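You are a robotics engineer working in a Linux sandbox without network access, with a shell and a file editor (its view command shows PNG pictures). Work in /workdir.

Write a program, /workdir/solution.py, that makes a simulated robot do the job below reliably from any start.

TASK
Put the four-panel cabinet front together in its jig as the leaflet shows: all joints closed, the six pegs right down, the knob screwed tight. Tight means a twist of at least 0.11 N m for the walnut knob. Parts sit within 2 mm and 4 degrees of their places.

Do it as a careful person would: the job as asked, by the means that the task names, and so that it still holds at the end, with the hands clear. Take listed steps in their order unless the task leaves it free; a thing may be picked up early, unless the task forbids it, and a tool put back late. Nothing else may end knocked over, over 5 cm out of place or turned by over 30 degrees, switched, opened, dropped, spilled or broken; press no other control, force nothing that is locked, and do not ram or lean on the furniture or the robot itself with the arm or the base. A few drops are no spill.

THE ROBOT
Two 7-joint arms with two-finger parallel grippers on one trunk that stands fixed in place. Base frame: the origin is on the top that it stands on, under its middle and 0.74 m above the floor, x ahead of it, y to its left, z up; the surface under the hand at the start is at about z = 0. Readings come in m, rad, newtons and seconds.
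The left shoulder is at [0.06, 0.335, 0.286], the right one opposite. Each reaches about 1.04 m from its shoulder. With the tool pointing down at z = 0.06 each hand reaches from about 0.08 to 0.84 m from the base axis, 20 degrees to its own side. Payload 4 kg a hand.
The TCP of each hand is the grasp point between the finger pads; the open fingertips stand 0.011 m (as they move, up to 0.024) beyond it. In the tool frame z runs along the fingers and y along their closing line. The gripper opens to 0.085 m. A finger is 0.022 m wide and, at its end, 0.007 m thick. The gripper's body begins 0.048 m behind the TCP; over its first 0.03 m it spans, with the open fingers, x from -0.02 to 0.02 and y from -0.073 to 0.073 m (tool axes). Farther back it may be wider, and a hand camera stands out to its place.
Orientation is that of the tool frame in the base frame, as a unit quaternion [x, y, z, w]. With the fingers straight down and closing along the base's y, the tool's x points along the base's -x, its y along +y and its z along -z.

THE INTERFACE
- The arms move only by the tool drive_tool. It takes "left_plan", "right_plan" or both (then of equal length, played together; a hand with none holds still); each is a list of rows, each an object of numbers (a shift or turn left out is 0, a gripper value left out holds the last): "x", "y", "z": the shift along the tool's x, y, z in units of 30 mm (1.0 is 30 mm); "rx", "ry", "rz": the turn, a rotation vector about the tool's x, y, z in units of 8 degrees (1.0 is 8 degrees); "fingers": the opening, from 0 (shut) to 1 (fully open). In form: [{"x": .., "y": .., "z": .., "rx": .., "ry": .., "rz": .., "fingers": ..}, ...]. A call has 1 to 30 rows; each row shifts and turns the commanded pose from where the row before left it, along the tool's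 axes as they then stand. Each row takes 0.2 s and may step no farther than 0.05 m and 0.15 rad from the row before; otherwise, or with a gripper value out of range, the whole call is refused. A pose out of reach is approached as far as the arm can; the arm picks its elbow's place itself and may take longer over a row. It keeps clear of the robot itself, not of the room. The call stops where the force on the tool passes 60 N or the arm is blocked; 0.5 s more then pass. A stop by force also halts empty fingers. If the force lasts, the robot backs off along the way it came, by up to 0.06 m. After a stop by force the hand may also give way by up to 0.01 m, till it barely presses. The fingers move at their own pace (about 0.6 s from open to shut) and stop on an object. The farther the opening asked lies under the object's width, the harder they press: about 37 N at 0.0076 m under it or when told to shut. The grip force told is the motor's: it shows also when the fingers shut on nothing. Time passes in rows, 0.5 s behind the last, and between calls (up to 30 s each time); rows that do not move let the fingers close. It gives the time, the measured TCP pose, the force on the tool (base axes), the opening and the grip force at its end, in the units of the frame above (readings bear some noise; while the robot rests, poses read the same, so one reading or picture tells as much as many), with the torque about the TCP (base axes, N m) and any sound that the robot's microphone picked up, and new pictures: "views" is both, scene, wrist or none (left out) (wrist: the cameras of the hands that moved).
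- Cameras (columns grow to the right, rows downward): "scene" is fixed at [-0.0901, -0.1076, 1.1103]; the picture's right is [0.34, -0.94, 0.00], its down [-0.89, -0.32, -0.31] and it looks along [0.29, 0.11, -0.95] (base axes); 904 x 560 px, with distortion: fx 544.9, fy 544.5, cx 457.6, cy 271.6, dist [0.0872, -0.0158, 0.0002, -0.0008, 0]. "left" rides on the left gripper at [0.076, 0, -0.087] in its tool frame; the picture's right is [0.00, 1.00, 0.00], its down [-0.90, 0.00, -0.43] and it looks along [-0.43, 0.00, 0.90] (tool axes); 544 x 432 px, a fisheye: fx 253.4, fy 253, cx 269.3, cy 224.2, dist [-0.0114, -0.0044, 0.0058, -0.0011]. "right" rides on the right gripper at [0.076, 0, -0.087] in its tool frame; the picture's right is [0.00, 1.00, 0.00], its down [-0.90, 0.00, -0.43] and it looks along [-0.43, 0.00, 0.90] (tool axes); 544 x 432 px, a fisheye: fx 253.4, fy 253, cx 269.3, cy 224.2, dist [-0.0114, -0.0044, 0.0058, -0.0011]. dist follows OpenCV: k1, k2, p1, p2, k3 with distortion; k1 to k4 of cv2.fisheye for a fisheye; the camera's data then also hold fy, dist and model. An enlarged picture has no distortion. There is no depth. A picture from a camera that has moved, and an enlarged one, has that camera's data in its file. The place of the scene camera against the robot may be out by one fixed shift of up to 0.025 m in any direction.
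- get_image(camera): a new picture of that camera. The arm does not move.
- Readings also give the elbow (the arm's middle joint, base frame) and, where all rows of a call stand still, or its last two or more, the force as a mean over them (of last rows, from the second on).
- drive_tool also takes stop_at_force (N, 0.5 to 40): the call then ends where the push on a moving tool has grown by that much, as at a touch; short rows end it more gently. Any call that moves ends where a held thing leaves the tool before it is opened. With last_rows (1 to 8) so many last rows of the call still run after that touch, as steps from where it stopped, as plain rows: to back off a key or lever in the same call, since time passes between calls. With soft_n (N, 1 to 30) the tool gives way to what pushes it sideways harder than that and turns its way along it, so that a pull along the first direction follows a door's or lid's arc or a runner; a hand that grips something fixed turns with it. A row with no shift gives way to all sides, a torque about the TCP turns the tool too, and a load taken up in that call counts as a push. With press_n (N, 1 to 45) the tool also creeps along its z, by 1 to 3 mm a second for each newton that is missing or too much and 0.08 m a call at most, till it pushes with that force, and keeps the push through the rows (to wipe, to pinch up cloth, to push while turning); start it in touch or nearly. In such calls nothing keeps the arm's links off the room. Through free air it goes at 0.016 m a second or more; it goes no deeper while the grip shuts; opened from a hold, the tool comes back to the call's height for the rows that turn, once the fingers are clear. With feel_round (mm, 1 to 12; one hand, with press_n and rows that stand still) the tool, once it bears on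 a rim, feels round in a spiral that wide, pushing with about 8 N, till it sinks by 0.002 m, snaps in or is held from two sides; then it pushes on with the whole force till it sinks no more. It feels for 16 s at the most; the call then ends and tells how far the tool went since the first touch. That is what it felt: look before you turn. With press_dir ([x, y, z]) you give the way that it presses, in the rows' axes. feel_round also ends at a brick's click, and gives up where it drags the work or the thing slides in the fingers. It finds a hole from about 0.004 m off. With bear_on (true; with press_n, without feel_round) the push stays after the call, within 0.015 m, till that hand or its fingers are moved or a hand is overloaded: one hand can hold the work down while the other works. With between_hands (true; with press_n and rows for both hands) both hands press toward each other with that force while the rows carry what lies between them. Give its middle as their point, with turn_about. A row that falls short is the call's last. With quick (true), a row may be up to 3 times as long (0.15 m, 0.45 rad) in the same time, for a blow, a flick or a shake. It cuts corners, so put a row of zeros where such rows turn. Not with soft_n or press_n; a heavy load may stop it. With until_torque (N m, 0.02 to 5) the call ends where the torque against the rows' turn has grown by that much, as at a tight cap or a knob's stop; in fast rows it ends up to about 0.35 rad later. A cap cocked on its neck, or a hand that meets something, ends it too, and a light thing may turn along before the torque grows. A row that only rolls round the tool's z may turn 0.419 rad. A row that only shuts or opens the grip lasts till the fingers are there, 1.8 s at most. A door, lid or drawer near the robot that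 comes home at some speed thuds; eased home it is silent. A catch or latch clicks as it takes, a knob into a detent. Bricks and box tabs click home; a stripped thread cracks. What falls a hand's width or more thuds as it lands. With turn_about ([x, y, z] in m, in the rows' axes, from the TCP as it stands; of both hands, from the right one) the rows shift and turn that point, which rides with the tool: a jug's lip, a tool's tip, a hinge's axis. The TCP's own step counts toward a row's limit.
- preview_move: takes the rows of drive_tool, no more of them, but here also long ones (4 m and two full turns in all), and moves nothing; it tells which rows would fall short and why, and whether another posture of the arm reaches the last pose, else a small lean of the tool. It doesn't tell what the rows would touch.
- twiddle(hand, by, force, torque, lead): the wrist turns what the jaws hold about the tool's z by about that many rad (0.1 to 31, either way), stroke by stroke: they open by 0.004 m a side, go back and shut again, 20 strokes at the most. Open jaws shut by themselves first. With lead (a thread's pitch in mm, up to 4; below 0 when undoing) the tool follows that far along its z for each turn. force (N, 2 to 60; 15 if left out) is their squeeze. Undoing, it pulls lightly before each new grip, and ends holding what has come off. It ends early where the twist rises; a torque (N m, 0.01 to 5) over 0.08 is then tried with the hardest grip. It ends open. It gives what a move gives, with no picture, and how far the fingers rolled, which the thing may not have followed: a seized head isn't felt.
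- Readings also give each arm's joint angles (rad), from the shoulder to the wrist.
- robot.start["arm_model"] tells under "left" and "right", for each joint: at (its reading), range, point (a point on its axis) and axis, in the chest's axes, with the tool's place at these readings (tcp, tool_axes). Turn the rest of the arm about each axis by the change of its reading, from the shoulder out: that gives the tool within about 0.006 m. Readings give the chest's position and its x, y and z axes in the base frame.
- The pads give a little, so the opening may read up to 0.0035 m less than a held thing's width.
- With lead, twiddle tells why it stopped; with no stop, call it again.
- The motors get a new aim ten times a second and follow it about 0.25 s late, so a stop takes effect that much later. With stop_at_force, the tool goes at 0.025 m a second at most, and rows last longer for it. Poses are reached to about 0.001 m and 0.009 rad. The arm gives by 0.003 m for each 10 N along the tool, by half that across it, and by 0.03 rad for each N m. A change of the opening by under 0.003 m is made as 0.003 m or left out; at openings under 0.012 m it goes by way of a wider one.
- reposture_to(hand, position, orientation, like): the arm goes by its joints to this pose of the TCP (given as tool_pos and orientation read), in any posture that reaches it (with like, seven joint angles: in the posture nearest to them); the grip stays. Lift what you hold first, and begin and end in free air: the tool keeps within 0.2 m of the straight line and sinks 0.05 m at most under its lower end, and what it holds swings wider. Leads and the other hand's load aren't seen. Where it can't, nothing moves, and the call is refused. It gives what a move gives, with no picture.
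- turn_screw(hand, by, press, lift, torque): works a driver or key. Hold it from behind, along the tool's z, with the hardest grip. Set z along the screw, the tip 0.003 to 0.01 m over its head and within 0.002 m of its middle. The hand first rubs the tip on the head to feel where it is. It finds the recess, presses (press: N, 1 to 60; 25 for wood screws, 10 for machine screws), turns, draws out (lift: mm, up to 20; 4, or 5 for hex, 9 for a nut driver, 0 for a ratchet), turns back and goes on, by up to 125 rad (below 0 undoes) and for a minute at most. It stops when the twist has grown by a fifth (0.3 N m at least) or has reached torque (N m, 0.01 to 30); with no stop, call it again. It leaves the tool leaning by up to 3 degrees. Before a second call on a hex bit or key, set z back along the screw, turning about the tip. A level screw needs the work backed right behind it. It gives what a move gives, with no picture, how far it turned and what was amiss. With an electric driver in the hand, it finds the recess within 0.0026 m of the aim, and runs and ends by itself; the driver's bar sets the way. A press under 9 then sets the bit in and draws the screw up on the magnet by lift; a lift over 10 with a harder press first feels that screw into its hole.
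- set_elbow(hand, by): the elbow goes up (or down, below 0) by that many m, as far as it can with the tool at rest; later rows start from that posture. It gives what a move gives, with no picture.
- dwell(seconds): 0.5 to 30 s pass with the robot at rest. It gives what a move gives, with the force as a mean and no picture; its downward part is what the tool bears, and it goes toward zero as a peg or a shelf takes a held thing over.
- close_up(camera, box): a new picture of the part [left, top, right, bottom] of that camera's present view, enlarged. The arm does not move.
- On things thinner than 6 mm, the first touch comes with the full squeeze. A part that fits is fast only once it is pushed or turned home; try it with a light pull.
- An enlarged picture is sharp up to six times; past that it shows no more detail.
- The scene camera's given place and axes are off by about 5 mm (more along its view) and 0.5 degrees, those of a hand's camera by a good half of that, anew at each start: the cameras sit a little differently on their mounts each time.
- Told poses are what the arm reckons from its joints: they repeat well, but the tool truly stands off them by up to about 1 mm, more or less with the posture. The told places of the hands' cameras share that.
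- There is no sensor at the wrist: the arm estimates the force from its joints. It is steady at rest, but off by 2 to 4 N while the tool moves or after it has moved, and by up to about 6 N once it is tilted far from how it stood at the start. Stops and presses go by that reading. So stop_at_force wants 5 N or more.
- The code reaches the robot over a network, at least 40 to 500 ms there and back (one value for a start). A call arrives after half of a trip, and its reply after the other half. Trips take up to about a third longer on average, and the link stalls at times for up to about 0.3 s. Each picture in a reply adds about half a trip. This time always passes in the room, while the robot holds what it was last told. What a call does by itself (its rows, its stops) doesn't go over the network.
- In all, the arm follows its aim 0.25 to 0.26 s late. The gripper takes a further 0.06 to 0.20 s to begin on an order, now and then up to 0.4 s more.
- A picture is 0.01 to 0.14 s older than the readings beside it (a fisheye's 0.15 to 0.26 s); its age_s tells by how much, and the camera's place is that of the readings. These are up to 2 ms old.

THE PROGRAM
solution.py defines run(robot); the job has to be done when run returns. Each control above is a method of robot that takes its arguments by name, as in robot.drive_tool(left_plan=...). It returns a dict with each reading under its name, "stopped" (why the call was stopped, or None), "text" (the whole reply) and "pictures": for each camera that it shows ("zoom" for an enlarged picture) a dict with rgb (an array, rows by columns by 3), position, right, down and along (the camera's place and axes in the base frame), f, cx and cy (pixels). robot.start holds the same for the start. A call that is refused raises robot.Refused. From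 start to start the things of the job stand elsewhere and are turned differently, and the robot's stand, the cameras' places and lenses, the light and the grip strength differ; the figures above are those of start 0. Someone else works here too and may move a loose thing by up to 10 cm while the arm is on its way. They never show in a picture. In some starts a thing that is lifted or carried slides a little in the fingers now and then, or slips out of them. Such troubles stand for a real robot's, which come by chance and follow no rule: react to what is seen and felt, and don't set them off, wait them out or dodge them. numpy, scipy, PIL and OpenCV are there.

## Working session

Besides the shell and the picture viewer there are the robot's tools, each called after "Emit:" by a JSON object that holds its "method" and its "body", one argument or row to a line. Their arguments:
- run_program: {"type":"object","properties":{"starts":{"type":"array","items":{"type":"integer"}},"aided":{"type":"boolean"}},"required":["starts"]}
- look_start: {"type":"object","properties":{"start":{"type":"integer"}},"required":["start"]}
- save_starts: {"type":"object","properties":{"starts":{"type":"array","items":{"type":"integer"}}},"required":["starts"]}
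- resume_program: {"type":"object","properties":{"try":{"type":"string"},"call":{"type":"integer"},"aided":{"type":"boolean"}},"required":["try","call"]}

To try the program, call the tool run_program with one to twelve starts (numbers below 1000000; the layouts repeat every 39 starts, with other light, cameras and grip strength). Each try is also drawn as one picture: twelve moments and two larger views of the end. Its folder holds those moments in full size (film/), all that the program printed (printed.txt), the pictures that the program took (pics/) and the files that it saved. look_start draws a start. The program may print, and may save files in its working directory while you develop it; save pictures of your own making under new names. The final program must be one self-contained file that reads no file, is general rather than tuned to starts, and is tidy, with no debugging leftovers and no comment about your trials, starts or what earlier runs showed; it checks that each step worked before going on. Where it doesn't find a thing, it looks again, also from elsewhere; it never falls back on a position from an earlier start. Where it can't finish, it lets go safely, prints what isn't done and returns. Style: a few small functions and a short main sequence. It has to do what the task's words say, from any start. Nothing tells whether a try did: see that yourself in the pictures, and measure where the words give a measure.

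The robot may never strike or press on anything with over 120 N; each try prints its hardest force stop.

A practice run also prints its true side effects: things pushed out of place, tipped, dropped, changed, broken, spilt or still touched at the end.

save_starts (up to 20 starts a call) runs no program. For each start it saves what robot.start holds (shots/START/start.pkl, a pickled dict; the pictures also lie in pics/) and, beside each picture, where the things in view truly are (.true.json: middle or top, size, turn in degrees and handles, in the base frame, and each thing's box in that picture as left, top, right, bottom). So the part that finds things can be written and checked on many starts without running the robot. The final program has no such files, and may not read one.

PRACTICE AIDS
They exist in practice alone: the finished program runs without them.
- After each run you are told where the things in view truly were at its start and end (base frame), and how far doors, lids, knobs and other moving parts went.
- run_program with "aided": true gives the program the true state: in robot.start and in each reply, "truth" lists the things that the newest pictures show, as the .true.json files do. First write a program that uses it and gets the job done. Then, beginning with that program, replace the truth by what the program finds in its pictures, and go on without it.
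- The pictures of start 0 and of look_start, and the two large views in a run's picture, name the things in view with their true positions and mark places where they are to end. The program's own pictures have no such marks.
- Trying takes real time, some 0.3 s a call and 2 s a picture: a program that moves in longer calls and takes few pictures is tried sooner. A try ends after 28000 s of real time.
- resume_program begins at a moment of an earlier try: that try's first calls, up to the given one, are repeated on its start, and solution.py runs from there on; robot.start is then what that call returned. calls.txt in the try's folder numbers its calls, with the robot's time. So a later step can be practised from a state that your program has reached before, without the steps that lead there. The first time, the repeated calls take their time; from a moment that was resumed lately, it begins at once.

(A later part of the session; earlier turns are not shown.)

View /workdir/tmp/a.jpg

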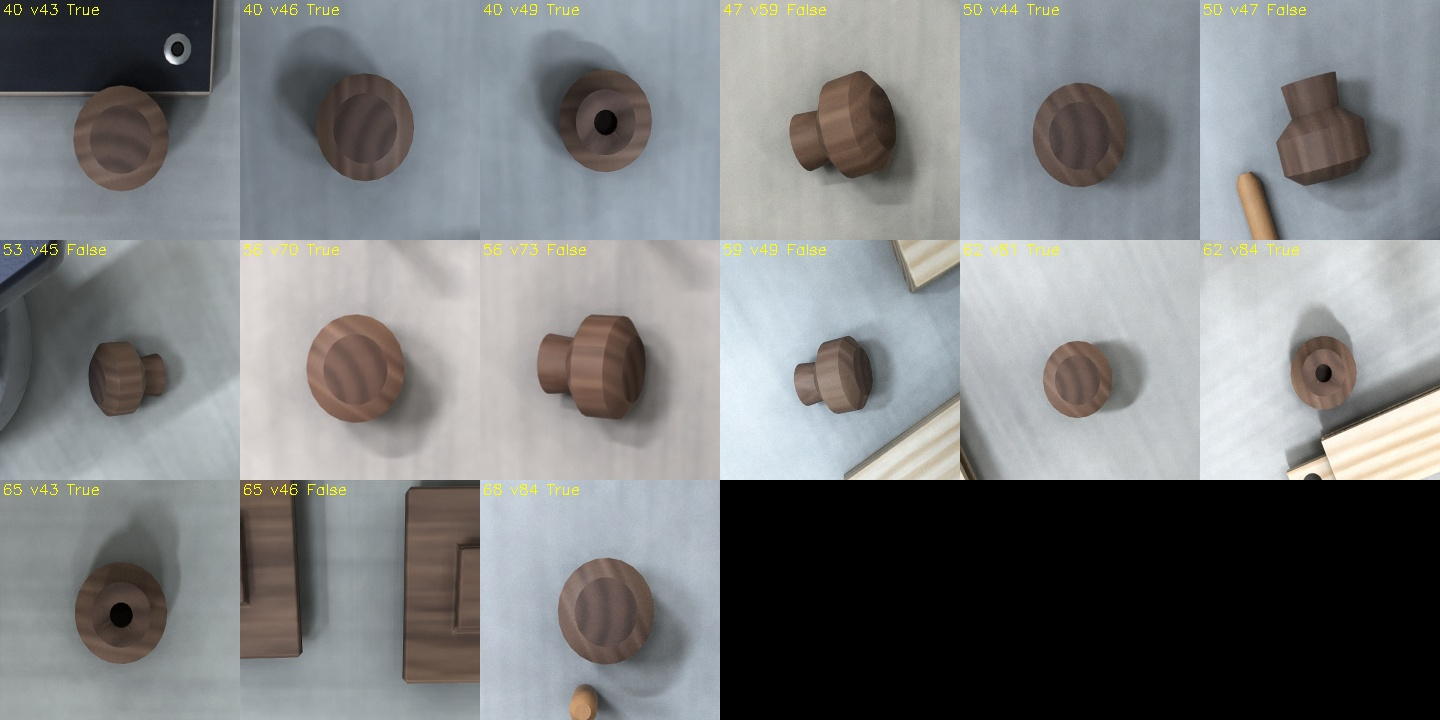

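```bash
cd /workdir; cat mk.sh; wc -l src/*.py; cat src/a_motion.py src/b_world.py
```

```text
#!/bin/bash
# mk.sh [dev files...]; with none, the final program
cd /workdir
if [ $# = 0 ]; then cat src/*.py | grep -v '  # dev$' > solution.py; else cat src/*.py "$@" > solution.py; fi
python3 -m py_compile solution.py && wc -l solution.py; date
  258 src/a_motion.py
  184 src/b_world.py
  112 src/c_view.py
  162 src/d_find.py
  154 src/e_measure.py
  259 src/f_handle.py
   49 src/f_recover.py
  149 src/g_assemble.py
   97 src/h_fasten.py
   72 src/z_main.py
 1496 total
"""Puts the four-panel cabinet front together in its jig.

Lengths are in millimetres, turns of poses in degrees, joint angles in radians, poses are 4 x 4 matrices.
A part's frame lies on its underside, with x along it and y towards its grooved side.
The jig's frame lies on the bench amid its four screws, with x towards the fence.
"""
import contextlib
import functools
import itertools
from dataclasses import dataclass, field

import cv2
import numpy as np
from numpy.linalg import inv, norm
from scipy.optimize import least_squares
from scipy.spatial.transform import Rotation


class Trouble(Exception):
    """A step could not be done, or did not come out right."""


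class Lost(Trouble):
    """A part is not where it was thought to be."""

    def __init__(self, part, sign):
        super().__init__(f'the {part.name or part.kind} {sign}')
        self.part = part


# ---------------------------------------------------------------- geometry

def pose(x=0., y=0., z=0., yaw=0., tilt=0.):
    """A frame at x, y, z, turned about the vertical and then tilted about its own y axis."""
    a, b = np.radians([yaw, tilt])
    ca, sa, cb, sb = np.cos(a), np.sin(a), np.cos(b), np.sin(b)
    return np.array([[ca * cb, -sa, ca * sb, x], [sa * cb, ca, sa * sb, y], [-sb, 0, cb, z], [0, 0, 0, 1]])


def rigid(shift, turn):
    """A pose from a shift and a rotation vector."""
    frame = pose(*shift)
    frame[:3, :3] = cv2.Rodrigues(np.array(turn, float))[0]
    return frame


def between(a, b):
    """The shift and the rotation vector that lead from pose a to pose b, in a's axes."""
    return (b[:3, 3] - a[:3, 3]) @ a[:3, :3], cv2.Rodrigues(a[:3, :3].T @ b[:3, :3])[0].ravel()


def carry(frame, points):
    """Points given in a frame, as seen from outside it."""
    return np.asarray(points, float) @ frame[:3, :3].T + frame[:3, 3]


def yaw_of(frame):
    return np.degrees(np.arctan2(-frame[0, 1], frame[1, 1]))


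def wrapped(angle, period=360.):
    return (angle + period / 2) % period - period / 2


def straight(start, *stations, step=40.):
    """Poses, one for each row of a move, along straight lines from start through the stations."""
    poses = []
    for a, b in zip((start,) + stations, stations):
        shift, turn = between(a, b)
        count = int(max(norm(shift) / step, norm(turn) / 0.13)) + 1
        poses += [a @ rigid(shift * i / count, turn * i / count) for i in range(1, count + 1)]
    return poses


def box(frame, x, y, z):
    """A box as (middle frame, half sizes), from its spans in a frame."""
    spans = np.array([x, y, z], float)
    return frame @ pose(*spans.mean(1)), np.ptp(spans, axis=1) / 2


def box_gaps(balls, boxes):
    """The gap between each ball (x, y, z, radius) and the box nearest to it."""
    frames, halves = (np.array(column) for column in zip(*boxes))
    local = np.abs((balls[None, :, :3] - frames[:, None, :3, 3]) @ frames[:, :3, :3])
    return norm(np.maximum(local - halves[:, None], 0), axis=2).min(0) - balls[:, 3]


def ball_gap(a, b):
    """The least gap between two sets of balls."""
    a, b = a[..., :, None, :], b[..., None, :, :]
    return (norm(a[..., :3] - b[..., :3], axis=-1) - a[..., 3] - b[..., 3]).min()


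# ---------------------------------------------------------------- one arm

def finger_reach(opening):
    """How far the fingertips stand beyond the TCP; the fingers swing on links of 57 mm."""
    return np.sqrt(57 ** 2 - ((opening - 13) / 2) ** 2) - 33


def hand_balls(opening):
    """Balls that cover fingers, gripper, cameras and wrist, in the tool frame."""
    tip, y = finger_reach(opening), opening / 2
    finger = [(x * (11 - r), y + r, tip - back, r) for x in (-1, 0, 1) for back, r in ((4, 4), (12, 5.5), (20, 6))]
    finger += [(0, y + 7, tip - 36, 12), (0, y + 10, tip - 52, 17), (0, 30 + y / 2, -63, 23)]
    palm = [(0, 0, -72, 28), (78, 0, -105, 28), (52, -25, -168, 32), (52, 25, -168, 32)]
    wrist = [(0, 0, -back, 43) for back in (110, 160, 210, 260)]
    return np.array(finger + [(x, -y, z, r) for x, y, z, r in finger] + palm + wrist, float)


class Arm:
    """One arm's kinematics, its commanded pose and its latest readings."""

    MARGINS = np.array([.15, .15, .15, .115, .15, .13, .15])
    LINK_BALLS = [(1, 0, 60), (1, 80, 52), (2, 170, 48), (2, 260, 48), (2, 340, 50), (3, 420, 60),
                  (3, 500, 48), (4, 580, 44), (4, 660, 44), (5, 735, 52)]

    def __init__(self, robot, name):
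        self.robot, self.name, self.side = robot, name, 1 if name == 'left' else -1
        model = robot.start['arm_model'][name]
        chest = pose(*np.multiply(robot.start['chest position'], 1000))
        chest[:3, :3] = np.transpose(robot.start['chest axes'])
        tool = pose(*np.multiply(model['tcp'], 1000))
        tool[:3, :3] = Rotation.from_matrix(np.transpose(model['tool_axes'])).as_matrix()
        self.set_axes(model['axis'] @ chest[:3, :3].T, carry(chest, np.multiply(model['point'], 1000)))
        upright = self.frames(-np.array(model['at']))
        self.set_axes(*self.moved_axes(upright))
        self.tool_upright = upright[-1] @ chest @ tool
        self.limits = np.array(model['range']) + self.MARGINS[:, None] * [1, -1]
        self.shoulder = np.r_[self.points[0, :2], self.points[1, 2]]
        self.column = np.array([(*self.shoulder[:2], z, 48) for z in np.arange(0, 260, 30)])
        self.read(robot.start)
        self.aim, self.load, self.mount = self.measured, [], MOUNT
        self.jig, self.tint, self.mishaps = None, 0., []

    def set_axes(self, axes, points):
        self.axes, self.points = axes / norm(axes, axis=1, keepdims=True), points
        self.twists = np.zeros((7, 4, 4))
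        self.twists[:, :3, :3] = np.cross(np.eye(3), self.axes[:, None])
        self.twists[:, :3, 3] = np.cross(points, self.axes)

    def moved_axes(self, frames):
        turns = frames[:, :3, :3]
        return (turns @ self.axes[..., None])[..., 0], (turns @ self.points[..., None])[..., 0] + frames[:, :3, 3]

    def frames(self, joints):
        """How far each link has moved from where it is when the arm stands upright."""
        q = joints[:, None, None]
        steps = np.eye(4) + np.sin(q) * self.twists + (1 - np.cos(q)) * (self.twists @ self.twists)
        return np.array(list(itertools.accumulate(steps, np.matmul)))

    def tool(self, joints):
        return self.frames(joints)[-1] @ self.tool_upright

    def balls(self, joints, opening=85., load=()):
        """Balls round the links, then round the hand and a load."""
        frames = self.frames(joints)
        links = [(*carry(frames[i], self.shoulder + [0, 0, up]), r) for i, up, r in self.LINK_BALLS]
        hand = np.vstack([hand_balls(opening), *load])
        return np.vstack([links, np.c_[carry(frames[-1] @ self.tool_upright, hand[:, :3]), hand[:, 3]]])

    def solve(self, joints, target):
        """The posture that the least joint motion leads to at the target, or None."""
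        for _ in range(8):
            frames = self.frames(joints)
            tool = frames[-1] @ self.tool_upright
            shift, turn = between(tool, target)
            if norm(shift) < .5 and norm(turn) < .003:
                inside = np.all((self.limits[:, 0] < joints) & (joints < self.limits[:, 1]))
                return joints if inside else None
            axes, points = self.moved_axes(frames)
            jacobian = np.c_[np.cross(axes, tool[:3, 3] - points) / 1000, axes]
            error = np.r_[tool[:3, :3] @ shift / 1000, tool[:3, :3] @ turn]
            joints = joints + jacobian @ np.linalg.solve(jacobian.T @ jacobian + 1e-5 * np.eye(6), error)
        return None

    def follow(self, joints, poses):
        """The postures that drive_tool goes through along the poses, or None if it cannot."""
        path = [joints]
        for target in poses:
            path.append(self.solve(path[-1], target))
            if path[-1] is None or np.abs(path[-1] - path[-2]).max() > .45:
                return None
        return path

    def postures(self, target):
        """Postures that reach the target, the one with the highest elbow first."""
        upper, fore, hand = np.diff([*self.points[[1, 3, 5], 2], self.tool_upright[2, 3]])
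        line = carry(target, [0, 0, -hand]) - self.shoulder
        bend = (line @ line - upper ** 2 - fore ** 2) / (2 * upper * fore)
        if not np.cos(self.limits[3, 1]) < bend < .97:
            return
        bend, sense = np.arccos(bend), np.sign(self.axes[:, 2])
        for swivel in (0, .5, -.5, 1., -1.):
            x, y, z = fore * np.sin(bend) * np.cos(swivel), fore * np.sin(bend) * np.sin(swivel), upper + fore * np.cos(bend)
            out = np.sqrt(max(line[:2] @ line[:2] - y * y, 1))
            joints = np.array([np.arctan2(line[1], line[0]) - np.arctan2(y, out),
                               np.arctan2(out, line[2]) - np.arctan2(x, z), swivel, bend, 0, 0, 0])
            joints[[0, 2]] *= sense[[0, 2]]
            rest = self.frames(joints)[3, :3, :3].T @ target[:3, :3] @ self.tool_upright[:3, :3].T
            roll = wrapped(np.arctan2(rest[1, 2], rest[0, 2]), np.pi)
            rest = pose(yaw=-np.degrees(roll))[:3, :3] @ rest
            joints[4:] = roll * sense[4], np.arctan2(rest[0, 2], rest[2, 2]), np.arctan2(rest[1, 0], rest[1, 1]) * sense[6]
            joints = self.solve(joints, target)
            if joints is not None:
                yield joints

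    def read(self, reply):
        self.reply = reply
        self.joints = np.array(reply[self.name + '_joint angles'])
        self.opening = 1000 * reply[self.name + '_width']
        self.force = np.array(reply[self.name + '_force'])
        self.measured = pose(*np.multiply(reply[self.name + '_tool_pos'], 1000))
        self.measured[:3, :3] = Rotation.from_quat(reply[self.name + '_orientation']).as_matrix()

    def order(self, control, **arguments):
        """Gives the robot an order and takes in its readings. True if nothing stopped the arm."""
        try:
            self.read(getattr(self.robot, control)(**arguments))
        except self.robot.Refused as refusal:
            raise Trouble(f'the {self.name} arm refused an order: {refusal}')
        if self.reply['stopped']:
            self.aim = self.measured
        return not self.reply['stopped']

    def drive(self, poses, *openings, **options):
        """Plays the poses as rows, the first of them with the openings. True if nothing stopped the arm."""
        steps = [between(a, b) for a, b in zip([self.aim] + poses, poses)]
        rows = [dict(zip(('x', 'y', 'z', 'rx', 'ry', 'rz'), np.r_[shift / 30, np.degrees(turn) / 8].tolist())) for shift, turn in steps]
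        for row, opening in zip(rows, openings):
            row['fingers'] = float(np.clip(opening / 85, 0, 1))
        if not all(self.order('drive_tool', **{self.name + '_plan': rows[i:i + 30]}, **options) for i in range(0, len(rows), 30)):
            return False
        # Rows are steps, so errors of the aim add up; where the hand ends in free air, its reading corrects them.
        shift, turn = between(poses[-1], self.measured)
        share = 0 if options else 1 if norm(shift) > 1.5 or norm(turn) > .012 else .4
        self.aim = poses[-1] @ rigid(share * shift, share * turn)
        return True

    def set_fingers(self, opening):
        self.order('drive_tool', **{self.name + '_plan': [{'fingers': float(opening / 85)}]})

    def feel(self, *stations, force=12, step=5.):
        """Goes slowly through the stations; False if something pushed back harder than the force before the end."""
        return self.drive(straight(self.aim, *stations, step=step), stop_at_force=force)

    def reposture(self, joints, splits=2):
        """Goes by the joints into a posture, in halves if the robot finds no way at one go."""
        target = self.tool(joints)
        try:
            arrived = self.order('reposture_to', hand=self.name, position=(target[:3, 3] / 1000).tolist(), like=joints.tolist(),
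                                 orientation=Rotation.from_matrix(target[:3, :3]).as_quat().tolist())
        except Trouble:
            if not splits:
                raise
            return self.reposture((self.joints + joints) / 2, splits - 1) and self.reposture(joints, splits - 1)
        self.aim = self.measured
        return arrived


# ---------------------------------------------------------------- the things and the room

BOARD, PEG_FOOT = 12., 14.
SHAPES = {
    'stile': [((-138, 138), (-16, 16), (0, 20))],
    'rail': [((-53, 53), (-16, 16), (0, 20)), ((-73, 73), (-9, 9), (6, 14))],
    'muntin': [((-40.8, 40.8), (-11, 11), (0, 20)), ((-46.5, 46.5), (-5, 5), (6, 14))],
    'panel': [((-46.3, 46.3), (-26.25, 26.25), (6.3, 14)), ((-30.5, 30.5), (-11, 11), (0, 19))],
    'knob': [((-14, 14), (-14, 14), (0, 29.5))],
    'peg': [((-4, 4), (-4, 4), (0, 42))],
    'fallen peg': [((-21, 21), (-4, 4), (0, 6))],
    'rack': [((-104.5, 104.5), (-20, 20), (0, 24))],
    'jig': [((-86.5, 147), (-157.5, 157.5), (0, BOARD)), ((126, 147), (-157.5, 157.5), (0, 29)),
            ((101, 126), (138.5, 157.5), (0, 22)), ((101, 126), (-157.5, -138.5), (0, 22)),
            ((6, 47.5), (130.4, 162), (0, 22)), ((6, 47.5), (-162, -130.4), (0, 22))],
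}
SHAPES.update({'fallen ' + kind: [(x, np.subtract(z, 10), np.add(y, SHAPES[kind][0][1][1])) for x, y, z in SHAPES[kind]]
               for kind in ('stile', 'rail', 'muntin')})
HOLES = {'stile': [(-114, 5, 20), (0, 5, 20), (114, 5, 20)], 'rail': [(-64, 0, 14), (64, 0, 14)]}
ROUND = ('knob', 'peg')
TILTS = (0, 12, -12, 25, -25, 40, -40, 52, -52)
STUD = (-57, -3, 20)
SCREWS = np.array([(x, y, 12.7) for x in (-76.4, 76.4) for y in (-146.8, 146.8)])
DOWN = pose(tilt=180)
OVERHEAD = [box(pose(), (-2000, 2000), (-2000, 2000), (0, 56))]


@dataclass(eq=False)
class Part:
    kind: str
    frame: np.ndarray = None
    name: str = ''
    fitted: bool = False

    def boxes(self):
        stud = [box(self.frame @ pose(*STUD), (-3, 3), (-3, 3), (0, 8))] if self.name == 'knob stile' else []
        return [box(self.frame, *spans) for spans in SHAPES[self.kind]] + stud

    def corners(self):
        spans = zip(np.min(SHAPES[self.kind], (0, 2)), np.max(SHAPES[self.kind], (0, 2)))
        return carry(self.frame, list(itertools.product(*spans)))


@dataclass
class Bench:
    """All that is known of the workplace."""
    robot: object
    arms: list
    jig: Part = None
    leaflet: np.ndarray = None
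    parts: list = field(default_factory=list)

    def other(self, arm):
        return self.arms[arm is self.arms[0]]

    def named(self, name):
        return next(part for part in self.parts if name in (part.name, part.kind))

    def loose(self, *names):
        return [part for part in self.parts if not part.fitted and (part.name in names or part.kind in names)]

    def room(self):
        """Boxes for the bench top, the trunk, the walls and the leaflet's stand."""
        jig, far = self.jig.frame, 2000
        return [box(pose(), (-far, far), (-far, far), (-far, -1)), box(pose(), (-110, 46), (-46, 46), (0, 120)),
                box(pose(tilt=-15), (-200, 30), (-60, 60), (150, 1000)), box(jig, (-far, far), (-far, -598), (0, far)),
                box(jig, (425, far), (-far, far), (0, far)), box(self.leaflet, (-8, 335), (-214, 214), (-300, 0))]

    def things(self, but=None):
        return [b for part in [self.jig] + self.parts if part is not but and part.frame is not None for b in part.boxes()]


# ---------------------------------------------------------------- moving through free air

def rest_pose(bench, arm):
    """High up at the arm's own side, out of the other arm's way."""
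    y = 560 if arm.side > 0 else min(bench.jig.frame[1, 3] - 420, -320)
    return pose(380, y, 400, 180 + np.degrees(np.arctan2(y - arm.shoulder[1], 320)), 25) @ DOWN


def parked(bench, arm):
    return norm(between(arm.aim, rest_pose(bench, arm))[0]) < 30


def making_way(bench, arm):
    """Balls round an arm as it stands while the other one works, larger ones if its posture there is still open."""
    if parked(bench, arm):
        return arm.balls(arm.joints)
    return arm.balls(next(arm.postures(rest_pose(bench, arm)))) + [0, 0, 0, 40]


def clearances(bench, arm, path, opening, boxes, neighbour, load=()):
    """The room to spare, in all postures of a path, to the boxes, the other arm, the arm itself and the arms' columns."""
    balls = np.array([arm.balls(joints, opening, load) for joints in path])
    flat, hand = balls.reshape(-1, 4), balls[:, len(arm.LINK_BALLS):]
    guarded = hand + [0, 0, 0, 18] * (hand[..., 3:] > 10)
    return np.array([np.min(box_gaps(flat, bench.room() + boxes) - flat[:, 3] / 4), ball_gap(flat, neighbour) - 20,
                     ball_gap(hand, balls[:, :4]) - 8, ball_gap(flat, bench.other(arm).column) - 8,
                     ball_gap(guarded, np.vstack([arm.column for arm in bench.arms])) - 8])


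def joint_line(a, b):
    return list(np.linspace(a, b, int(np.abs(b - a).max() / .04) + 2))


def thinned(start, poses):
    """As few of the poses as rows of allowed length need."""
    kept = [start]
    for this, ahead in zip(poses, poses[1:]):
        shift, turn = between(kept[-1], ahead)
        if norm(shift) > 48 or norm(turn) > .145:
            kept.append(this)
    return kept[1:] + poses[-1:]


def ways(arm, start, goal):
    """Ways between two postures, each as the postures to go through, the most direct first."""
    yield [start, goal]
    yield [start, *(next(arm.postures(pose(z=90) @ arm.tool(q)), q) for q in (start, goal)), goal]
    for swing in np.random.default_rng(0).normal(size=(60, 7)) * np.linspace(.15, .6, 60)[:, None]:
        yield [start, np.clip((start + goal) / 2 + swing - [0, .2, 0, .1, 0, 0, 0], *arm.limits.T), goal]


def workable(bench, arm, joints, work, opening, boxes, neighbour):
    """Whether the arm, from this posture, can go straight through the poses of the work."""
    path = arm.follow(joints, straight(arm.tool(joints), *work, step=15))
    return (path is not None and clearances(bench, arm, path[:1], 85, OVERHEAD, neighbour).min() > 0
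            and clearances(bench, arm, path, opening, boxes, neighbour).min() > 0)


def reachable(bench, arm, target, work=(), opening=85., boxes=OVERHEAD):
    neighbour = making_way(bench, bench.other(arm))
    return any(workable(bench, arm, joints, work, opening, boxes, neighbour) for joints in arm.postures(target))


def move(bench, arm, target, work=(), opening=85., boxes=OVERHEAD):
    """Takes the hand to the target, into a posture from which the work can follow with that opening among the boxes."""
    other = bench.other(arm)
    neighbour, width = other.balls(other.joints), arm.opening if arm.load else 85
    least = np.clip(clearances(bench, arm, [arm.joints], width, OVERHEAD, neighbour, arm.load) - 2, [-4, -15, -8, -8, -15], 0)

    def clear(path):
        return np.all(clearances(bench, arm, path, width, OVERHEAD, neighbour, arm.load) > least)

    if np.abs(arm.aim - target).max() < 4 and norm(between(arm.aim, target)[1]) < .03 and workable(bench, arm, arm.joints, work, opening, boxes, neighbour):
        return
    for goal in arm.postures(target):
        if not workable(bench, arm, goal, work, opening, boxes, neighbour):
            continue
        for way in ways(arm, arm.joints, goal):
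            line = [joints for a, b in zip(way, way[1:]) for joints in joint_line(a, b)[1:]]
            if not clear(line[::-2]):
                continue
            poses = thinned(arm.aim, [arm.tool(joints) for joints in line] + [target])
            path, fingers = arm.follow(arm.joints, poses), [] if arm.load else [85]
            if path and abs(path[-1][2] - goal[2]) < 1 and clear(path[1:]) and workable(bench, arm, path[-1], work, opening, boxes, neighbour):
                arrived = arm.drive(poses, *fingers)
            else:
                arrived = all(arm.reposture(joints) for joints in way[1:]) and arm.drive([target], *fingers)
            if not arrived:
                raise Trouble(f'the {arm.name} arm was stopped on its way: {arm.reply["stopped"]}')
            return
    raise Trouble(f'the {arm.name} arm has no clear way')


def park(bench, arm):
    if not parked(bench, arm):
        move(bench, arm, rest_pose(bench, arm))


def travel(bench, arm, target, *demands):
    """Like move, with the other arm making way first."""
    park(bench, bench.other(arm))
    move(bench, arm, target, *demands)


def awkwardness(bench, arm, tool):
    """A measure of how ill a pose suits an arm: far off, with a twisted wrist, only after a change of arms, or failed before."""
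    out = tool[:2, 3] - arm.shoulder[:2]
    twist = wrapped(yaw_of(tool) - 180 - np.degrees(np.arctan2(out[1], out[0])))
    failures = sum(np.all(np.abs(tool - failed) < [.1, .1, .1, 10]) for failed in arm.mishaps)
    return max(norm(out) - 450, 0) / 120 + (twist / 130) ** 2 + .7 * parked(bench, arm) + 10 * failures
```

```bash
cd /workdir; cat src/c_view.py src/d_find.py src/e_measure.py
```

```text
# ---------------------------------------------------------------- pictures

MOUNT = pose(76.2, 0, -87, tilt=-25.47) @ pose(yaw=90)


def grid(frame, x, y, z, step):
    """Points of a flat patch in a frame; rows run along its x and columns along its y."""
    xs, ys = (np.arange(low, high + step / 2, step) for low, high in (x, y))
    return carry(frame, np.stack(np.broadcast_arrays(xs[:, None], ys, float(z)), axis=-1))


def around(points, margin):
    """The corners of a level square round each of the points."""
    return np.reshape(points, (-1, 1, 3)) + grid(pose(), (-margin, margin), (-margin, margin), 0, 2 * margin).reshape(-1, 3)


def project(lens, points):
    """The pixels of points given in the camera's frame."""
    off_axis = np.maximum(norm(points[..., :2], axis=-1, keepdims=True), 1e-9)
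    angle = np.arctan2(off_axis, points[..., 2:])
    if lens.get('model') == 'fisheye':
        radius = angle * np.polyval([*lens['dist'][::-1], 1], angle ** 2)
    else:
        radius = np.tan(np.minimum(angle, 1.5))
    return points[..., :2] / off_axis * radius * [lens['f'], lens.get('fy', lens['f'])] + [lens['cx'], lens['cy']]


def crossed(eye, points, boxes):
    """Which of the sight lines from the eye to the points pass through one of the boxes."""
    hit = np.zeros(points.shape[:-1], bool)
    for frame, half in boxes:
        start = carry(inv(frame), eye)
        rays = carry(inv(frame), points) - start + 1e-9
        near, far = (-half * np.sign(rays) - start) / rays, (half * np.sign(rays) - start) / rays
        hit |= np.maximum(near.max(-1), 0) < np.minimum(far.min(-1), 1)
    return hit


def in_sight(tool, points, opening, blockers):
    """Which points the camera of a hand at this pose sees, past its own fingers and the blocking balls."""
    rays = carry(inv(tool), points) - MOUNT[:3, 3]
    ranges = norm(rays, axis=-1, keepdims=True)
    _, down, along = np.moveaxis(rays / ranges @ MOUNT[:3, :3], -1, 0)
    seen = (along > .48) & (down > -.73)
    for x, last, inner in ((14, finger_reach(opening) + 3, 3), (-12, finger_reach(opening) + 3, 3), (20, -10, 22), (20, -31, 50)):
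        share = (x - MOUNT[0, 3]) / np.minimum(rays[..., 0], -1e-6)
        y, z = np.abs(rays[..., 1] * share) - opening / 2, MOUNT[2, 3] + rays[..., 2] * share
        seen &= ~((share < 1) & (z < last) & (y > -inner) & (y < 26 - z / 2))
    middles = carry(inv(tool), blockers[:, :3]) - MOUNT[:3, 3]
    along = rays / ranges @ middles.T
    near = np.sum(middles ** 2, axis=1) - along ** 2 < (blockers[:, 3] + 4) ** 2
    return seen & ~np.any(near & (along > 0) & (along < ranges), axis=-1)


class View:
    """A hand camera's picture with the pose that it was taken from."""

    def __init__(self, bench, arm, picture):
        other = bench.other(arm)
        balls = np.vstack([arm.column, arm.balls(arm.joints)[:6], other.column, other.balls(other.joints)])
        self.arm, self.picture, self.opening, self.blockers = arm, picture, arm.opening, balls[balls[:, 3] > 10]
        self.tool, self.camera = arm.measured, arm.measured @ arm.mount

    def pixels(self, points):
        return project(self.picture, carry(inv(self.camera), points))

    def rgb(self, points):
        """Red, green and blue at a two-dimensional array of points."""
        image = self.picture['rgb'].astype(np.float32)
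        return np.moveaxis(cv2.remap(image, self.pixels(points).astype(np.float32), None, cv2.INTER_LINEAR), -1, 0)

    def colours(self, points):
        """Brightness, warmth and greenness, on a logarithmic scale so that shade leaves the last two alone."""
        red, green, blue = np.log(self.rgb(points) + 6)
        return np.array([(red + green + blue) / 3, red - blue, green - (red + blue) / 2])

    def sees(self, points):
        pixels = self.pixels(points)
        inside = np.all((pixels > 1) & (pixels < np.array(self.picture['rgb'].shape[1::-1]) - 2), axis=-1)
        return inside & in_sight(self.tool, points, self.opening, self.blockers)


def look(bench, arm, points=None):
    """A new picture: the whole view, or enlarged to the given points and what lies round them."""
    if points is None:
        return View(bench, arm, bench.robot.get_image(camera=arm.name)['pictures'][arm.name])
    lens = bench.robot.start['pictures'][arm.name]
    pixels = project(lens, carry(inv(arm.measured @ arm.mount), around(points, 16))).reshape(-1, 2)
    size = np.array(lens['rgb'].shape[1::-1])
    low = np.clip(pixels.min(0), 0, size - 40).astype(int)
    high = np.clip(pixels.max(0), low + 40, size).astype(int)
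    return View(bench, arm, bench.robot.close_up(camera=arm.name, box=[*low.tolist(), *high.tolist()])['pictures']['zoom'])


def camera_at(eye, yaw, tilt=0.):
    """The tool pose that puts the hand's camera at the place eye."""
    return pose(*eye, yaw, tilt) @ DOWN @ pose(*-MOUNT[:3, 3])


def look_at(bench, points, eyes, enlarged=True):
    """A picture of the points from the first of the places eyes that a camera can get to and see them from, or None."""
    blockers = np.vstack([arm.column for arm in bench.arms])
    for eye in eyes:
        open_view = ~crossed(np.array(eye), points, bench.room()[1:])
        choices = [(arm, camera_at(eye, yaw)) for arm in bench.arms for yaw in range(0, 360, 30)]
        for arm, tool in sorted(choices, key=lambda choice: awkwardness(bench, *choice)):
            if np.mean(open_view & in_sight(tool, points, 85, blockers)) > .8 and reachable(bench, arm, tool):
                travel(bench, arm, tool)
                return look(bench, arm, points if enlarged else None)
    return None


# ---------------------------------------------------------------- finding things on the bench

MAP_X, MAP_Y, MAP_STEP = (-30, 750), (-840, 750), 3.
MATERIAL = {'jig': 'dark', 'rack': 'dark', 'stile': 'pine', 'rail': 'pine', 'muntin': 'pine', 'panel': 'walnut', 'knob': 'walnut',
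            'fallen peg': 'wood'}
LEAFLET_MARKS = [((15, 72), (-168, -86), -1), ((30, 70), (-8, 60), -1), ((12, 70), (-74, -40), 1),
                 ((12, 72), (-204, -180), 1), ((55, 80), (72, 95), 1), ((0, 6), (-170, 60), 1)]


def soft(value, width):
    return np.clip(value / width, -1, 1)


def material_maps(bench, views):
    """For each material a map of the bench: 1 where it lies, -1 where it does not, 0 where nothing was seen."""
    points, total, weights = grid(pose(), MAP_X, MAP_Y, 17, MAP_STEP), 0, 1e-30
    for view in views:
        eye, seen = view.camera[:3, 3], view.sees(points)
        if bench.jig:
            seen &= ~crossed(eye, points, bench.room()[1:]) & (carry(inv(bench.jig.frame), points)[..., 1] < 595)
        colours, ranges, glare = view.colours(points), norm(points - eye, axis=-1), view.rgb(points).max(0) > 243
        top = np.median(colours[:, seen & ~glare & (colours[0] > np.percentile(colours[0, seen & ~glare], 70) - .4)], axis=1)
        weight = seen * np.where(glare, .03, 1) * (eye[2] / ranges) ** 6 / ranges ** 2
        total, weights, view.arm.tint = total + weight * (colours - top[:, None, None]), weights + weight, top[1]
    bright, warm, green = (cv2.GaussianBlur(layer, (0, 0), .6) for layer in total / weights)
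    wood, walnut = soft(warm - .11, .06), soft(-green - .015 - (bright + .1) / 30, .015)
    maps = {'pine': np.minimum(wood, -walnut), 'walnut': np.minimum(wood, walnut),
            'wood': wood, 'dark': soft(2 * np.maximum(warm - .1, 0) - bright - 1, .2)}
    return {name: (layer * (weights > 1e-20)).astype(np.float32) for name, layer in maps.items()}


def footprint(kind, points, margin=0.):
    """Which points, given in a part's frame, lie in its outline from above."""
    x, y = points[..., 0], points[..., 1]
    if kind == 'knob':
        return np.hypot(x, y) < 14 + margin
    return np.any([(x > a - margin) & (x < b + margin) & (y > c - margin) & (y < d + margin)
                   for (a, b), (c, d), _ in SHAPES[kind]], axis=0)


def covered(part, margin=0.):
    return footprint(part.kind, grid(inv(part.frame), MAP_X, MAP_Y, 0, MAP_STEP), margin)


def best_match(layer, kind):
    """The place on a map that looks most like the outline of this kind of thing, and how much (1 at best)."""
    reach = MAP_STEP * ((np.hypot(*np.abs(SHAPES[kind]).max((0, 2))[:2]) + 12) // MAP_STEP)
    best = -1, None
    for yaw in {'knob': [0], 'jig': range(-12, 13, 2), 'stile': range(0, 180, 2), 'rack': range(0, 180, 2)}.get(kind, range(0, 180, 4)):
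        points = grid(pose(yaw=-yaw), (-reach, reach), (-reach, reach), 0, MAP_STEP)
        inner, outer = footprint(kind, points), footprint(kind, points, 11) & ~footprint(kind, points, 2)
        scores = cv2.filter2D(layer, -1, (inner / inner.sum() - outer / outer.sum()) / 2, borderType=cv2.BORDER_CONSTANT)
        _, score, _, (column, row) = cv2.minMaxLoc(scores)
        if score > best[0]:
            best = score, pose(MAP_X[0] + row * MAP_STEP, MAP_Y[0] + column * MAP_STEP, 0, yaw)
    return best


def find_jig(bench, views):
    """Finds the jig roughly in the hands' first pictures, or else from farther back."""
    for arm in bench.arms + [None]:
        score, frame = best_match(material_maps(bench, views)['dark'], 'jig')
        if score > .5:
            return Part('jig', frame)
        if arm:
            arm.drive(straight(arm.aim, pose(-60, 0, 50) @ arm.aim))
            views.append(look(bench, arm))
    raise Trouble('the jig is not to be seen')


def find_leaflet(bench, views):
    """The plane of the leaflet that leans behind the jig, found by the two dark drawings at its foot."""
    patches = [(grid(pose(), up, across, 0, 8).reshape(-1, 3), sign) for up, across, sign in LEAFLET_MARKS]
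    marks, signs = np.vstack([p for p, _ in patches]), np.concatenate([[sign] * len(p) for p, sign in patches])
    best = np.array([226., 0, 0])
    for steps in ([0], range(-200, 201, 10), [0]), (range(-24, 25, 8), (-8, 0, 8), range(-9, 10, 3)):
        guesses = best + list(itertools.product(*steps))
        frames = [bench.jig.frame @ pose(x, y, 7, yaw, -60) for x, y, yaw in guesses]
        points, scores = np.array([carry(frame, marks) for frame in frames]), 0
        for view in views:
            bright, seen = view.colours(points)[0], view.sees(points)
            scores = scores + np.sum(soft(bright - np.log(np.percentile(view.picture['rgb'], 80)) + .4, .25) * signs * seen, axis=1)
        best = guesses[np.argmax(scores)]
    return frames[np.argmax(scores)]


def ground(bench, place):
    """The height of what a part lies on at this place: the bench, the jig or the work."""
    boxes = [b for other in [bench.jig] + bench.parts if other is bench.jig or other.fitted for b in other.boxes()]
    return max([0] + [frame[2, 3] + half[2] for frame, half in boxes if np.all(np.abs(carry(inv(frame), place))[:2] < half[:2])])


def find_parts(bench, views, wanted=None):
    """Seeks the wanted part and all that are no longer where they were; returns those that it could not find."""
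    maps = material_maps(bench, views)
    parts = [part for part in bench.parts if part.kind in MATERIAL]
    sought = [part for part in parts if part is wanted or part.frame is None
              or not part.fitted and maps[MATERIAL[part.kind]][covered(part)].mean() < -.2]
    maps['dark'][covered(bench.jig, 5)] = -1
    missing = []
    for part in sorted(parts, key=lambda part: part in sought):
        if part in sought:
            score, frame = best_match(maps[MATERIAL[part.kind]], part.kind)
            if score < .55:
                missing.append(part)
                continue
            part.frame, part.name = pose(z=ground(bench, frame[:3, 3])) @ frame, ''
        for layer in maps.values():
            layer[covered(part, 5)] = -1
    return missing


def looks(bench, arm, stations, points=None):
    """Pictures with the hand's camera at or over each of the stations (x, y, z, yaw) that it can get to."""
    for x, y, z, yaw in stations:
        tool = next((t for t in (camera_at((x, y, z + up), yaw) for up in (0, 60)) if reachable(bench, arm, t)), None)
        if tool is not None:
            travel(bench, arm, tool)
            yield look(bench, arm, points)


def survey(bench, arm, shift=0.):
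    """Pictures of the arm's half of the bench."""
    y = bench.jig.frame[1, 3]
    stations = [(x + shift, y + arm.side * (out - shift), 370, 180) for x, out in ((600, 360), (350, 360), (290, 60))]
    return list(looks(bench, arm, stations))


def screw_sightings(view, jig, reach=20):
    """The jig's screws that a picture shows, each as (number, its line of sight in the camera's frame)."""
    radii = norm(grid(pose(), (-6, 6), (-6, 6), 0, .25), axis=-1)
    ring = cv2.GaussianBlur(((radii > 1.6) & (radii < 3.6)).astype(np.float32), (0, 0), 2)
    for number, screw in enumerate(SCREWS):
        points = grid(jig @ pose(*screw), (-reach - 6, reach + 6), (-reach - 6, reach + 6), 0, .25)
        scores = cv2.matchTemplate(view.rgb(points).mean(0), ring, cv2.TM_CCOEFF_NORMED)
        _, score, _, (column, row) = cv2.minMaxLoc(scores)
        patch = points[row:row + 49:24, column:column + 49:24]
        if score > .6 and view.sees(patch).all():
            yield number, carry(inv(view.camera), patch[1, 1])


def calibrate(bench, arm):
    """Finds how the hand's camera truly sits, and where the jig is, from the jig's screws seen from several sides."""
    jig, sightings = bench.jig.frame, []
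    stations = [(10, -20, 290, 270), (30, -30, 220, 225), (90, -130, 300, 180), (0, 0, 200, 180),
                (90, 130, 300, 180), (30, 30, 220, 135), (10, 20, 290, 90)]
    stations = [(*carry(jig, (x, y * arm.side, z)), yaw * arm.side) for x, y, z, yaw in stations]
    for view in looks(bench, arm, stations, carry(jig, SCREWS * [1.1, 1.05, 1])):
        sightings += [(view.tool, *sighting) for sighting in screw_sightings(view, jig)]
    if len(sightings) < 12:
        raise Trouble("the jig's screws are not to be seen")

    def misses(guess):
        mount, screws = arm.mount @ rigid(guess[:3], guess[3:6] / 100), carry(jig @ pose(*guess[6:]), SCREWS)
        seen = [(carry(inv(tool @ mount), screws[number]), line) for tool, number, line in sightings]
        return np.r_[np.ravel([(point - line * point[2] / line[2])[:2] for point, line in seen]), guess[:3] / 5, guess[3:6] * 2, guess[8] * 3]

    found = least_squares(misses, np.zeros(10), loss='soft_l1', f_scale=.3).x
    arm.mount = arm.mount @ rigid(found[:3], found[3:6] / 100)
    arm.jig = bench.jig.frame = jig @ pose(*found[6:])


# ---------------------------------------------------------------- measuring a part from close by

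def circle(x, y, z, radius, sense):
    """Edge points round a circle, as rows of (x, y, z, normal x, normal y)."""
    angles = np.linspace(0, 2 * np.pi, 24, endpoint=False)
    return [(x + radius * c, y + radius * s, z, sense * c, sense * s) for c, s in zip(np.cos(angles), np.sin(angles))]


def outline(kind):
    """Edge points round a part's top faces, their normals pointing off the wood."""
    if kind in ROUND:
        return np.array(circle(0, 0, 25, 13.9, 1) if kind == 'knob' else circle(0, 0, 40, 4, 1))
    edges = []
    for (_, length), (_, width), (_, top) in SHAPES[kind]:
        for sign in (-1, 1):
            edges += [(x, sign * width, top, 0, sign) for x in np.linspace(2 - length, length - 2, 36)]
            edges += [(sign * length, y, top, sign, 0) for y in np.linspace(1.5 - width, width - 1.5, 14)]
    return np.array(edges)


def visible_edges(bench, view, part):
    """The edge points that stand free in the picture, with a last column: 1 if something dark lies behind them."""
    eye, edges = view.camera[:3, 3], outline(part.kind)
    beside = carry(part.frame, edges[:, :3] + np.c_[1.5 * edges[:, 3:], np.zeros(len(edges))])
    behind = eye + (beside - eye) * eye[2] / (eye[2] - beside[:, 2:])
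    board, *blocks = bench.jig.boxes()
    others = [b for other in bench.parts if other is not part and other.kind not in ('rack', 'peg', 'fallen peg') for b in other.boxes()]
    if part.kind in ROUND:
        free = np.sum((carry(inv(part.frame), eye) - edges[:, :3])[:, :2] * edges[:, 3:], axis=1) < 5
    else:
        free = ~crossed(eye, behind, part.boxes() + others + blocks)
    dark = crossed(eye, behind, [board]) & (part.kind not in ROUND)
    edges = np.c_[edges, dark][free]
    if part.name or part.kind == 'rail':
        holes = np.array([(*edge, 1) for hole in HOLES.get(part.kind, []) for edge in circle(*hole, 4.5, -1)]).reshape(-1, 6)
        edges = np.vstack([edges, holes[~crossed(eye, carry(part.frame, holes[:, :3] + [0, 0, .5]), part.boxes() + others)]])
    points = carry(part.frame, edges[:, :3])
    return edges[view.sees(around(points, 3)).all(1) & ~crossed(eye, points, bench.room()[1:])]


def contrasts(view, frames, edges, gap):
    """For each frame and edge point, how much more like wood the picture is just inside the edge than just outside."""
    steps = np.c_[gap * edges[:, 3:5], np.zeros(len(edges))]
    sides = []
    for points in (edges[:, :3] - steps, edges[:, :3] + steps):
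        red, _, blue = view.rgb(points @ frames[:, :3, :3].transpose(0, 2, 1) + frames[:, None, :3, 3])
        sides.append(np.where(edges[:, 5], red / 3, np.clip(red - blue * np.exp(view.arm.tint), -5, 35)))
    return sides[0] - sides[1]


def measure(bench, view, part, reach=12.):
    """Moves the part's frame to where the picture shows its edges. False, and no change, if they are not there."""
    before = part.frame
    for step, count in ((reach / 6, 6), (.7, 3), (.2, 4)):
        edges = visible_edges(bench, view, part)
        if len(edges) < 8:
            part.frame = before
            return False
        middle = edges[:, :2].mean(0)
        turns = np.arange(-3, 4) * np.degrees(step / np.ptp(edges[:, 0]) * 2) if np.ptp(edges[:, 0]) > 30 else [0]
        moves = np.array(list(itertools.product(*[np.arange(-count, count + 1) * step] * 2, turns)))
        frames = part.frame @ np.array([pose(*middle + (x, y), 0, yaw) for x, y, yaw in moves]) @ pose(*-middle)
        scores = contrasts(view, frames, edges, max(step, .5)).mean(1) - norm(moves, axis=1) / step * .01
        part.frame = frames[np.argmax(scores)]
    clear = contrasts(view, part.frame[None], edges, 1.2)[0] > 6
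    groups = np.abs(edges[:, 3]) > .7, np.abs(edges[:, 4]) > .7
    if clear.mean() > .55 and all(clear[group].mean() > .55 for group in groups if group.sum() > 5):
        return True
    part.frame = before
    return False


def find_hole(view, place, reach=4.):
    """Where the picture shows the rim of the peg hole that should be near the place."""
    offsets = grid(pose(), (-reach, reach), (-reach, reach), 0, .15).reshape(-1, 3)
    rim = np.array([(*edge, 1) for edge in circle(0, 0, 0, 4.5, -1)])
    scores = contrasts(view, np.array([pose(*place + offset) for offset in offsets]), rim, .6).mean(1)
    return place + offsets[np.argmax(scores)]


def find_stud(view, place):
    """Where the picture is brassiest near the place of the stud's foot, and by how much it stands out."""
    points = grid(pose(*place), (-8, 8), (-8, 8), 4, .25)
    warm = cv2.GaussianBlur(view.colours(points)[1], (0, 0), 2)
    warm -= np.median(warm)
    return points[warm > warm.max() / 2].mean(0) - [0, 0, 4], warm.max()


def look_down_on(bench, part, enlarged=True):
    """A picture of the part from above, or None."""
    eyes = [(x, y, z) for z in (260, 340) for y in (0, 80, -80) for x in (0, 60, -60)]
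    return look_at(bench, part.corners(), carry(part.frame, eyes), enlarged)


def shows_groove(view, face):
    """Whether a dark band runs along a face 20 mm wide, given as a frame on its edge."""
    bright = np.median(view.colours(grid(face, (-38, 38), (0, 20), 0, .5))[0], axis=0)
    print('BAND', bright[32:38].mean() - bright[19:27].mean())  # dev
    return bright[32:38].mean() - bright[19:27].mean() > .2


def stile_marks(bench, stile):
    """Turns the stile's frame so that y points to its holes' side, and tells how much its top shows of a brass stud."""
    view = look_down_on(bench, stile)
    if view is None or not measure(bench, view, stile):
        raise Lost(stile, 'is not where it was seen')
    sides = [stile.frame, stile.frame @ pose(yaw=180)]
    stile.frame = min(sides, key=lambda frame: sum(view.colours(grid(frame @ pose(*hole), (-2, 2), (-2, 2), 0, .5))[0].mean()
                                                   for hole in HOLES['stile']))
    return find_stud(view, carry(stile.frame, STUD))[1]


def is_grooved(bench, rail, side):
    """Whether a dark band runs along that side face of a rail, or None if no camera can see it."""
    places = [(x, side * y, z) for y, z in ((170, 190), (210, 260), (130, 220)) for x in (0, 90, -90, 170, -170)]
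    view = look_at(bench, rail.corners(), carry(rail.frame, places))
    if view is None:
        return None
    if not measure(bench, view, rail):
        raise Lost(rail, 'is not where it was seen')
    return shows_groove(view, rail.frame @ rigid((0, 16 * side, 0), (np.pi / 2, 0, 0)))


def find_pegs(bench):
    """Looks which of the rack's sockets hold a peg; a loose peg that is not there has fallen and is still to be found."""
    rack = bench.named('rack')
    view = look_down_on(bench, rack, False)
    if view:
        find_parts(bench, [view], rack)
        view = look(bench, view.arm, carry(rack.frame, [(-100, 0, 50), (100, 0, 50)]))
    sockets = [Part('peg', rack.frame @ pose(x, 0, 8)) for x in np.arange(-87.5, 88, 35)]
    standing = [peg.frame for peg in sockets if view is None or measure(bench, view, peg)]
    for peg in sorted(bench.loose('peg', 'fallen peg'), key=lambda peg: peg.kind != 'peg'):
        peg.kind, peg.frame = ('peg', standing.pop()) if standing else ('fallen peg', None if peg.kind == 'peg' else peg.frame)


def identify(bench):
    """Tells the stiles apart, and the rails, and which of their sides are grooved, with no more looks than that takes."""
    stiles = [part for part in bench.parts if part.kind == 'stile' and not part.name]
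    for stile, _ in sorted(((stile, stile_marks(bench, stile)) for stile in stiles), key=lambda pair: pair[1]):
        stile.name = 'knob stile' if any(part.name == 'plain stile' for part in bench.parts) else 'plain stile'
    rails = [part for part in bench.parts if part.kind == 'rail']
    sides = {'middle rail': [(1, -1)], 'end rail': [(1,)], '': [(1, -1), (1,), (-1,)]}
    cases = [case for case in itertools.product(*(sides[rail.name] for rail in rails)) if sum(map(len, case)) == 4]
    for (number, rail), side in itertools.product(enumerate(rails), (1, -1)):
        if len({side in case[number] for case in cases}) > 1:
            grooved = is_grooved(bench, rail, side)
            cases = [case for case in cases if grooved in (None, side in case[number])]
    if len(cases) > 1:
        raise Trouble("the rails' grooves are not to be seen")
    for rail, grooved in zip(rails, cases[0]):
        rail.name, rail.frame = ('end rail', 'middle rail')[len(grooved) - 1], rail.frame @ pose(yaw=180 * (grooved[0] < 0))
```

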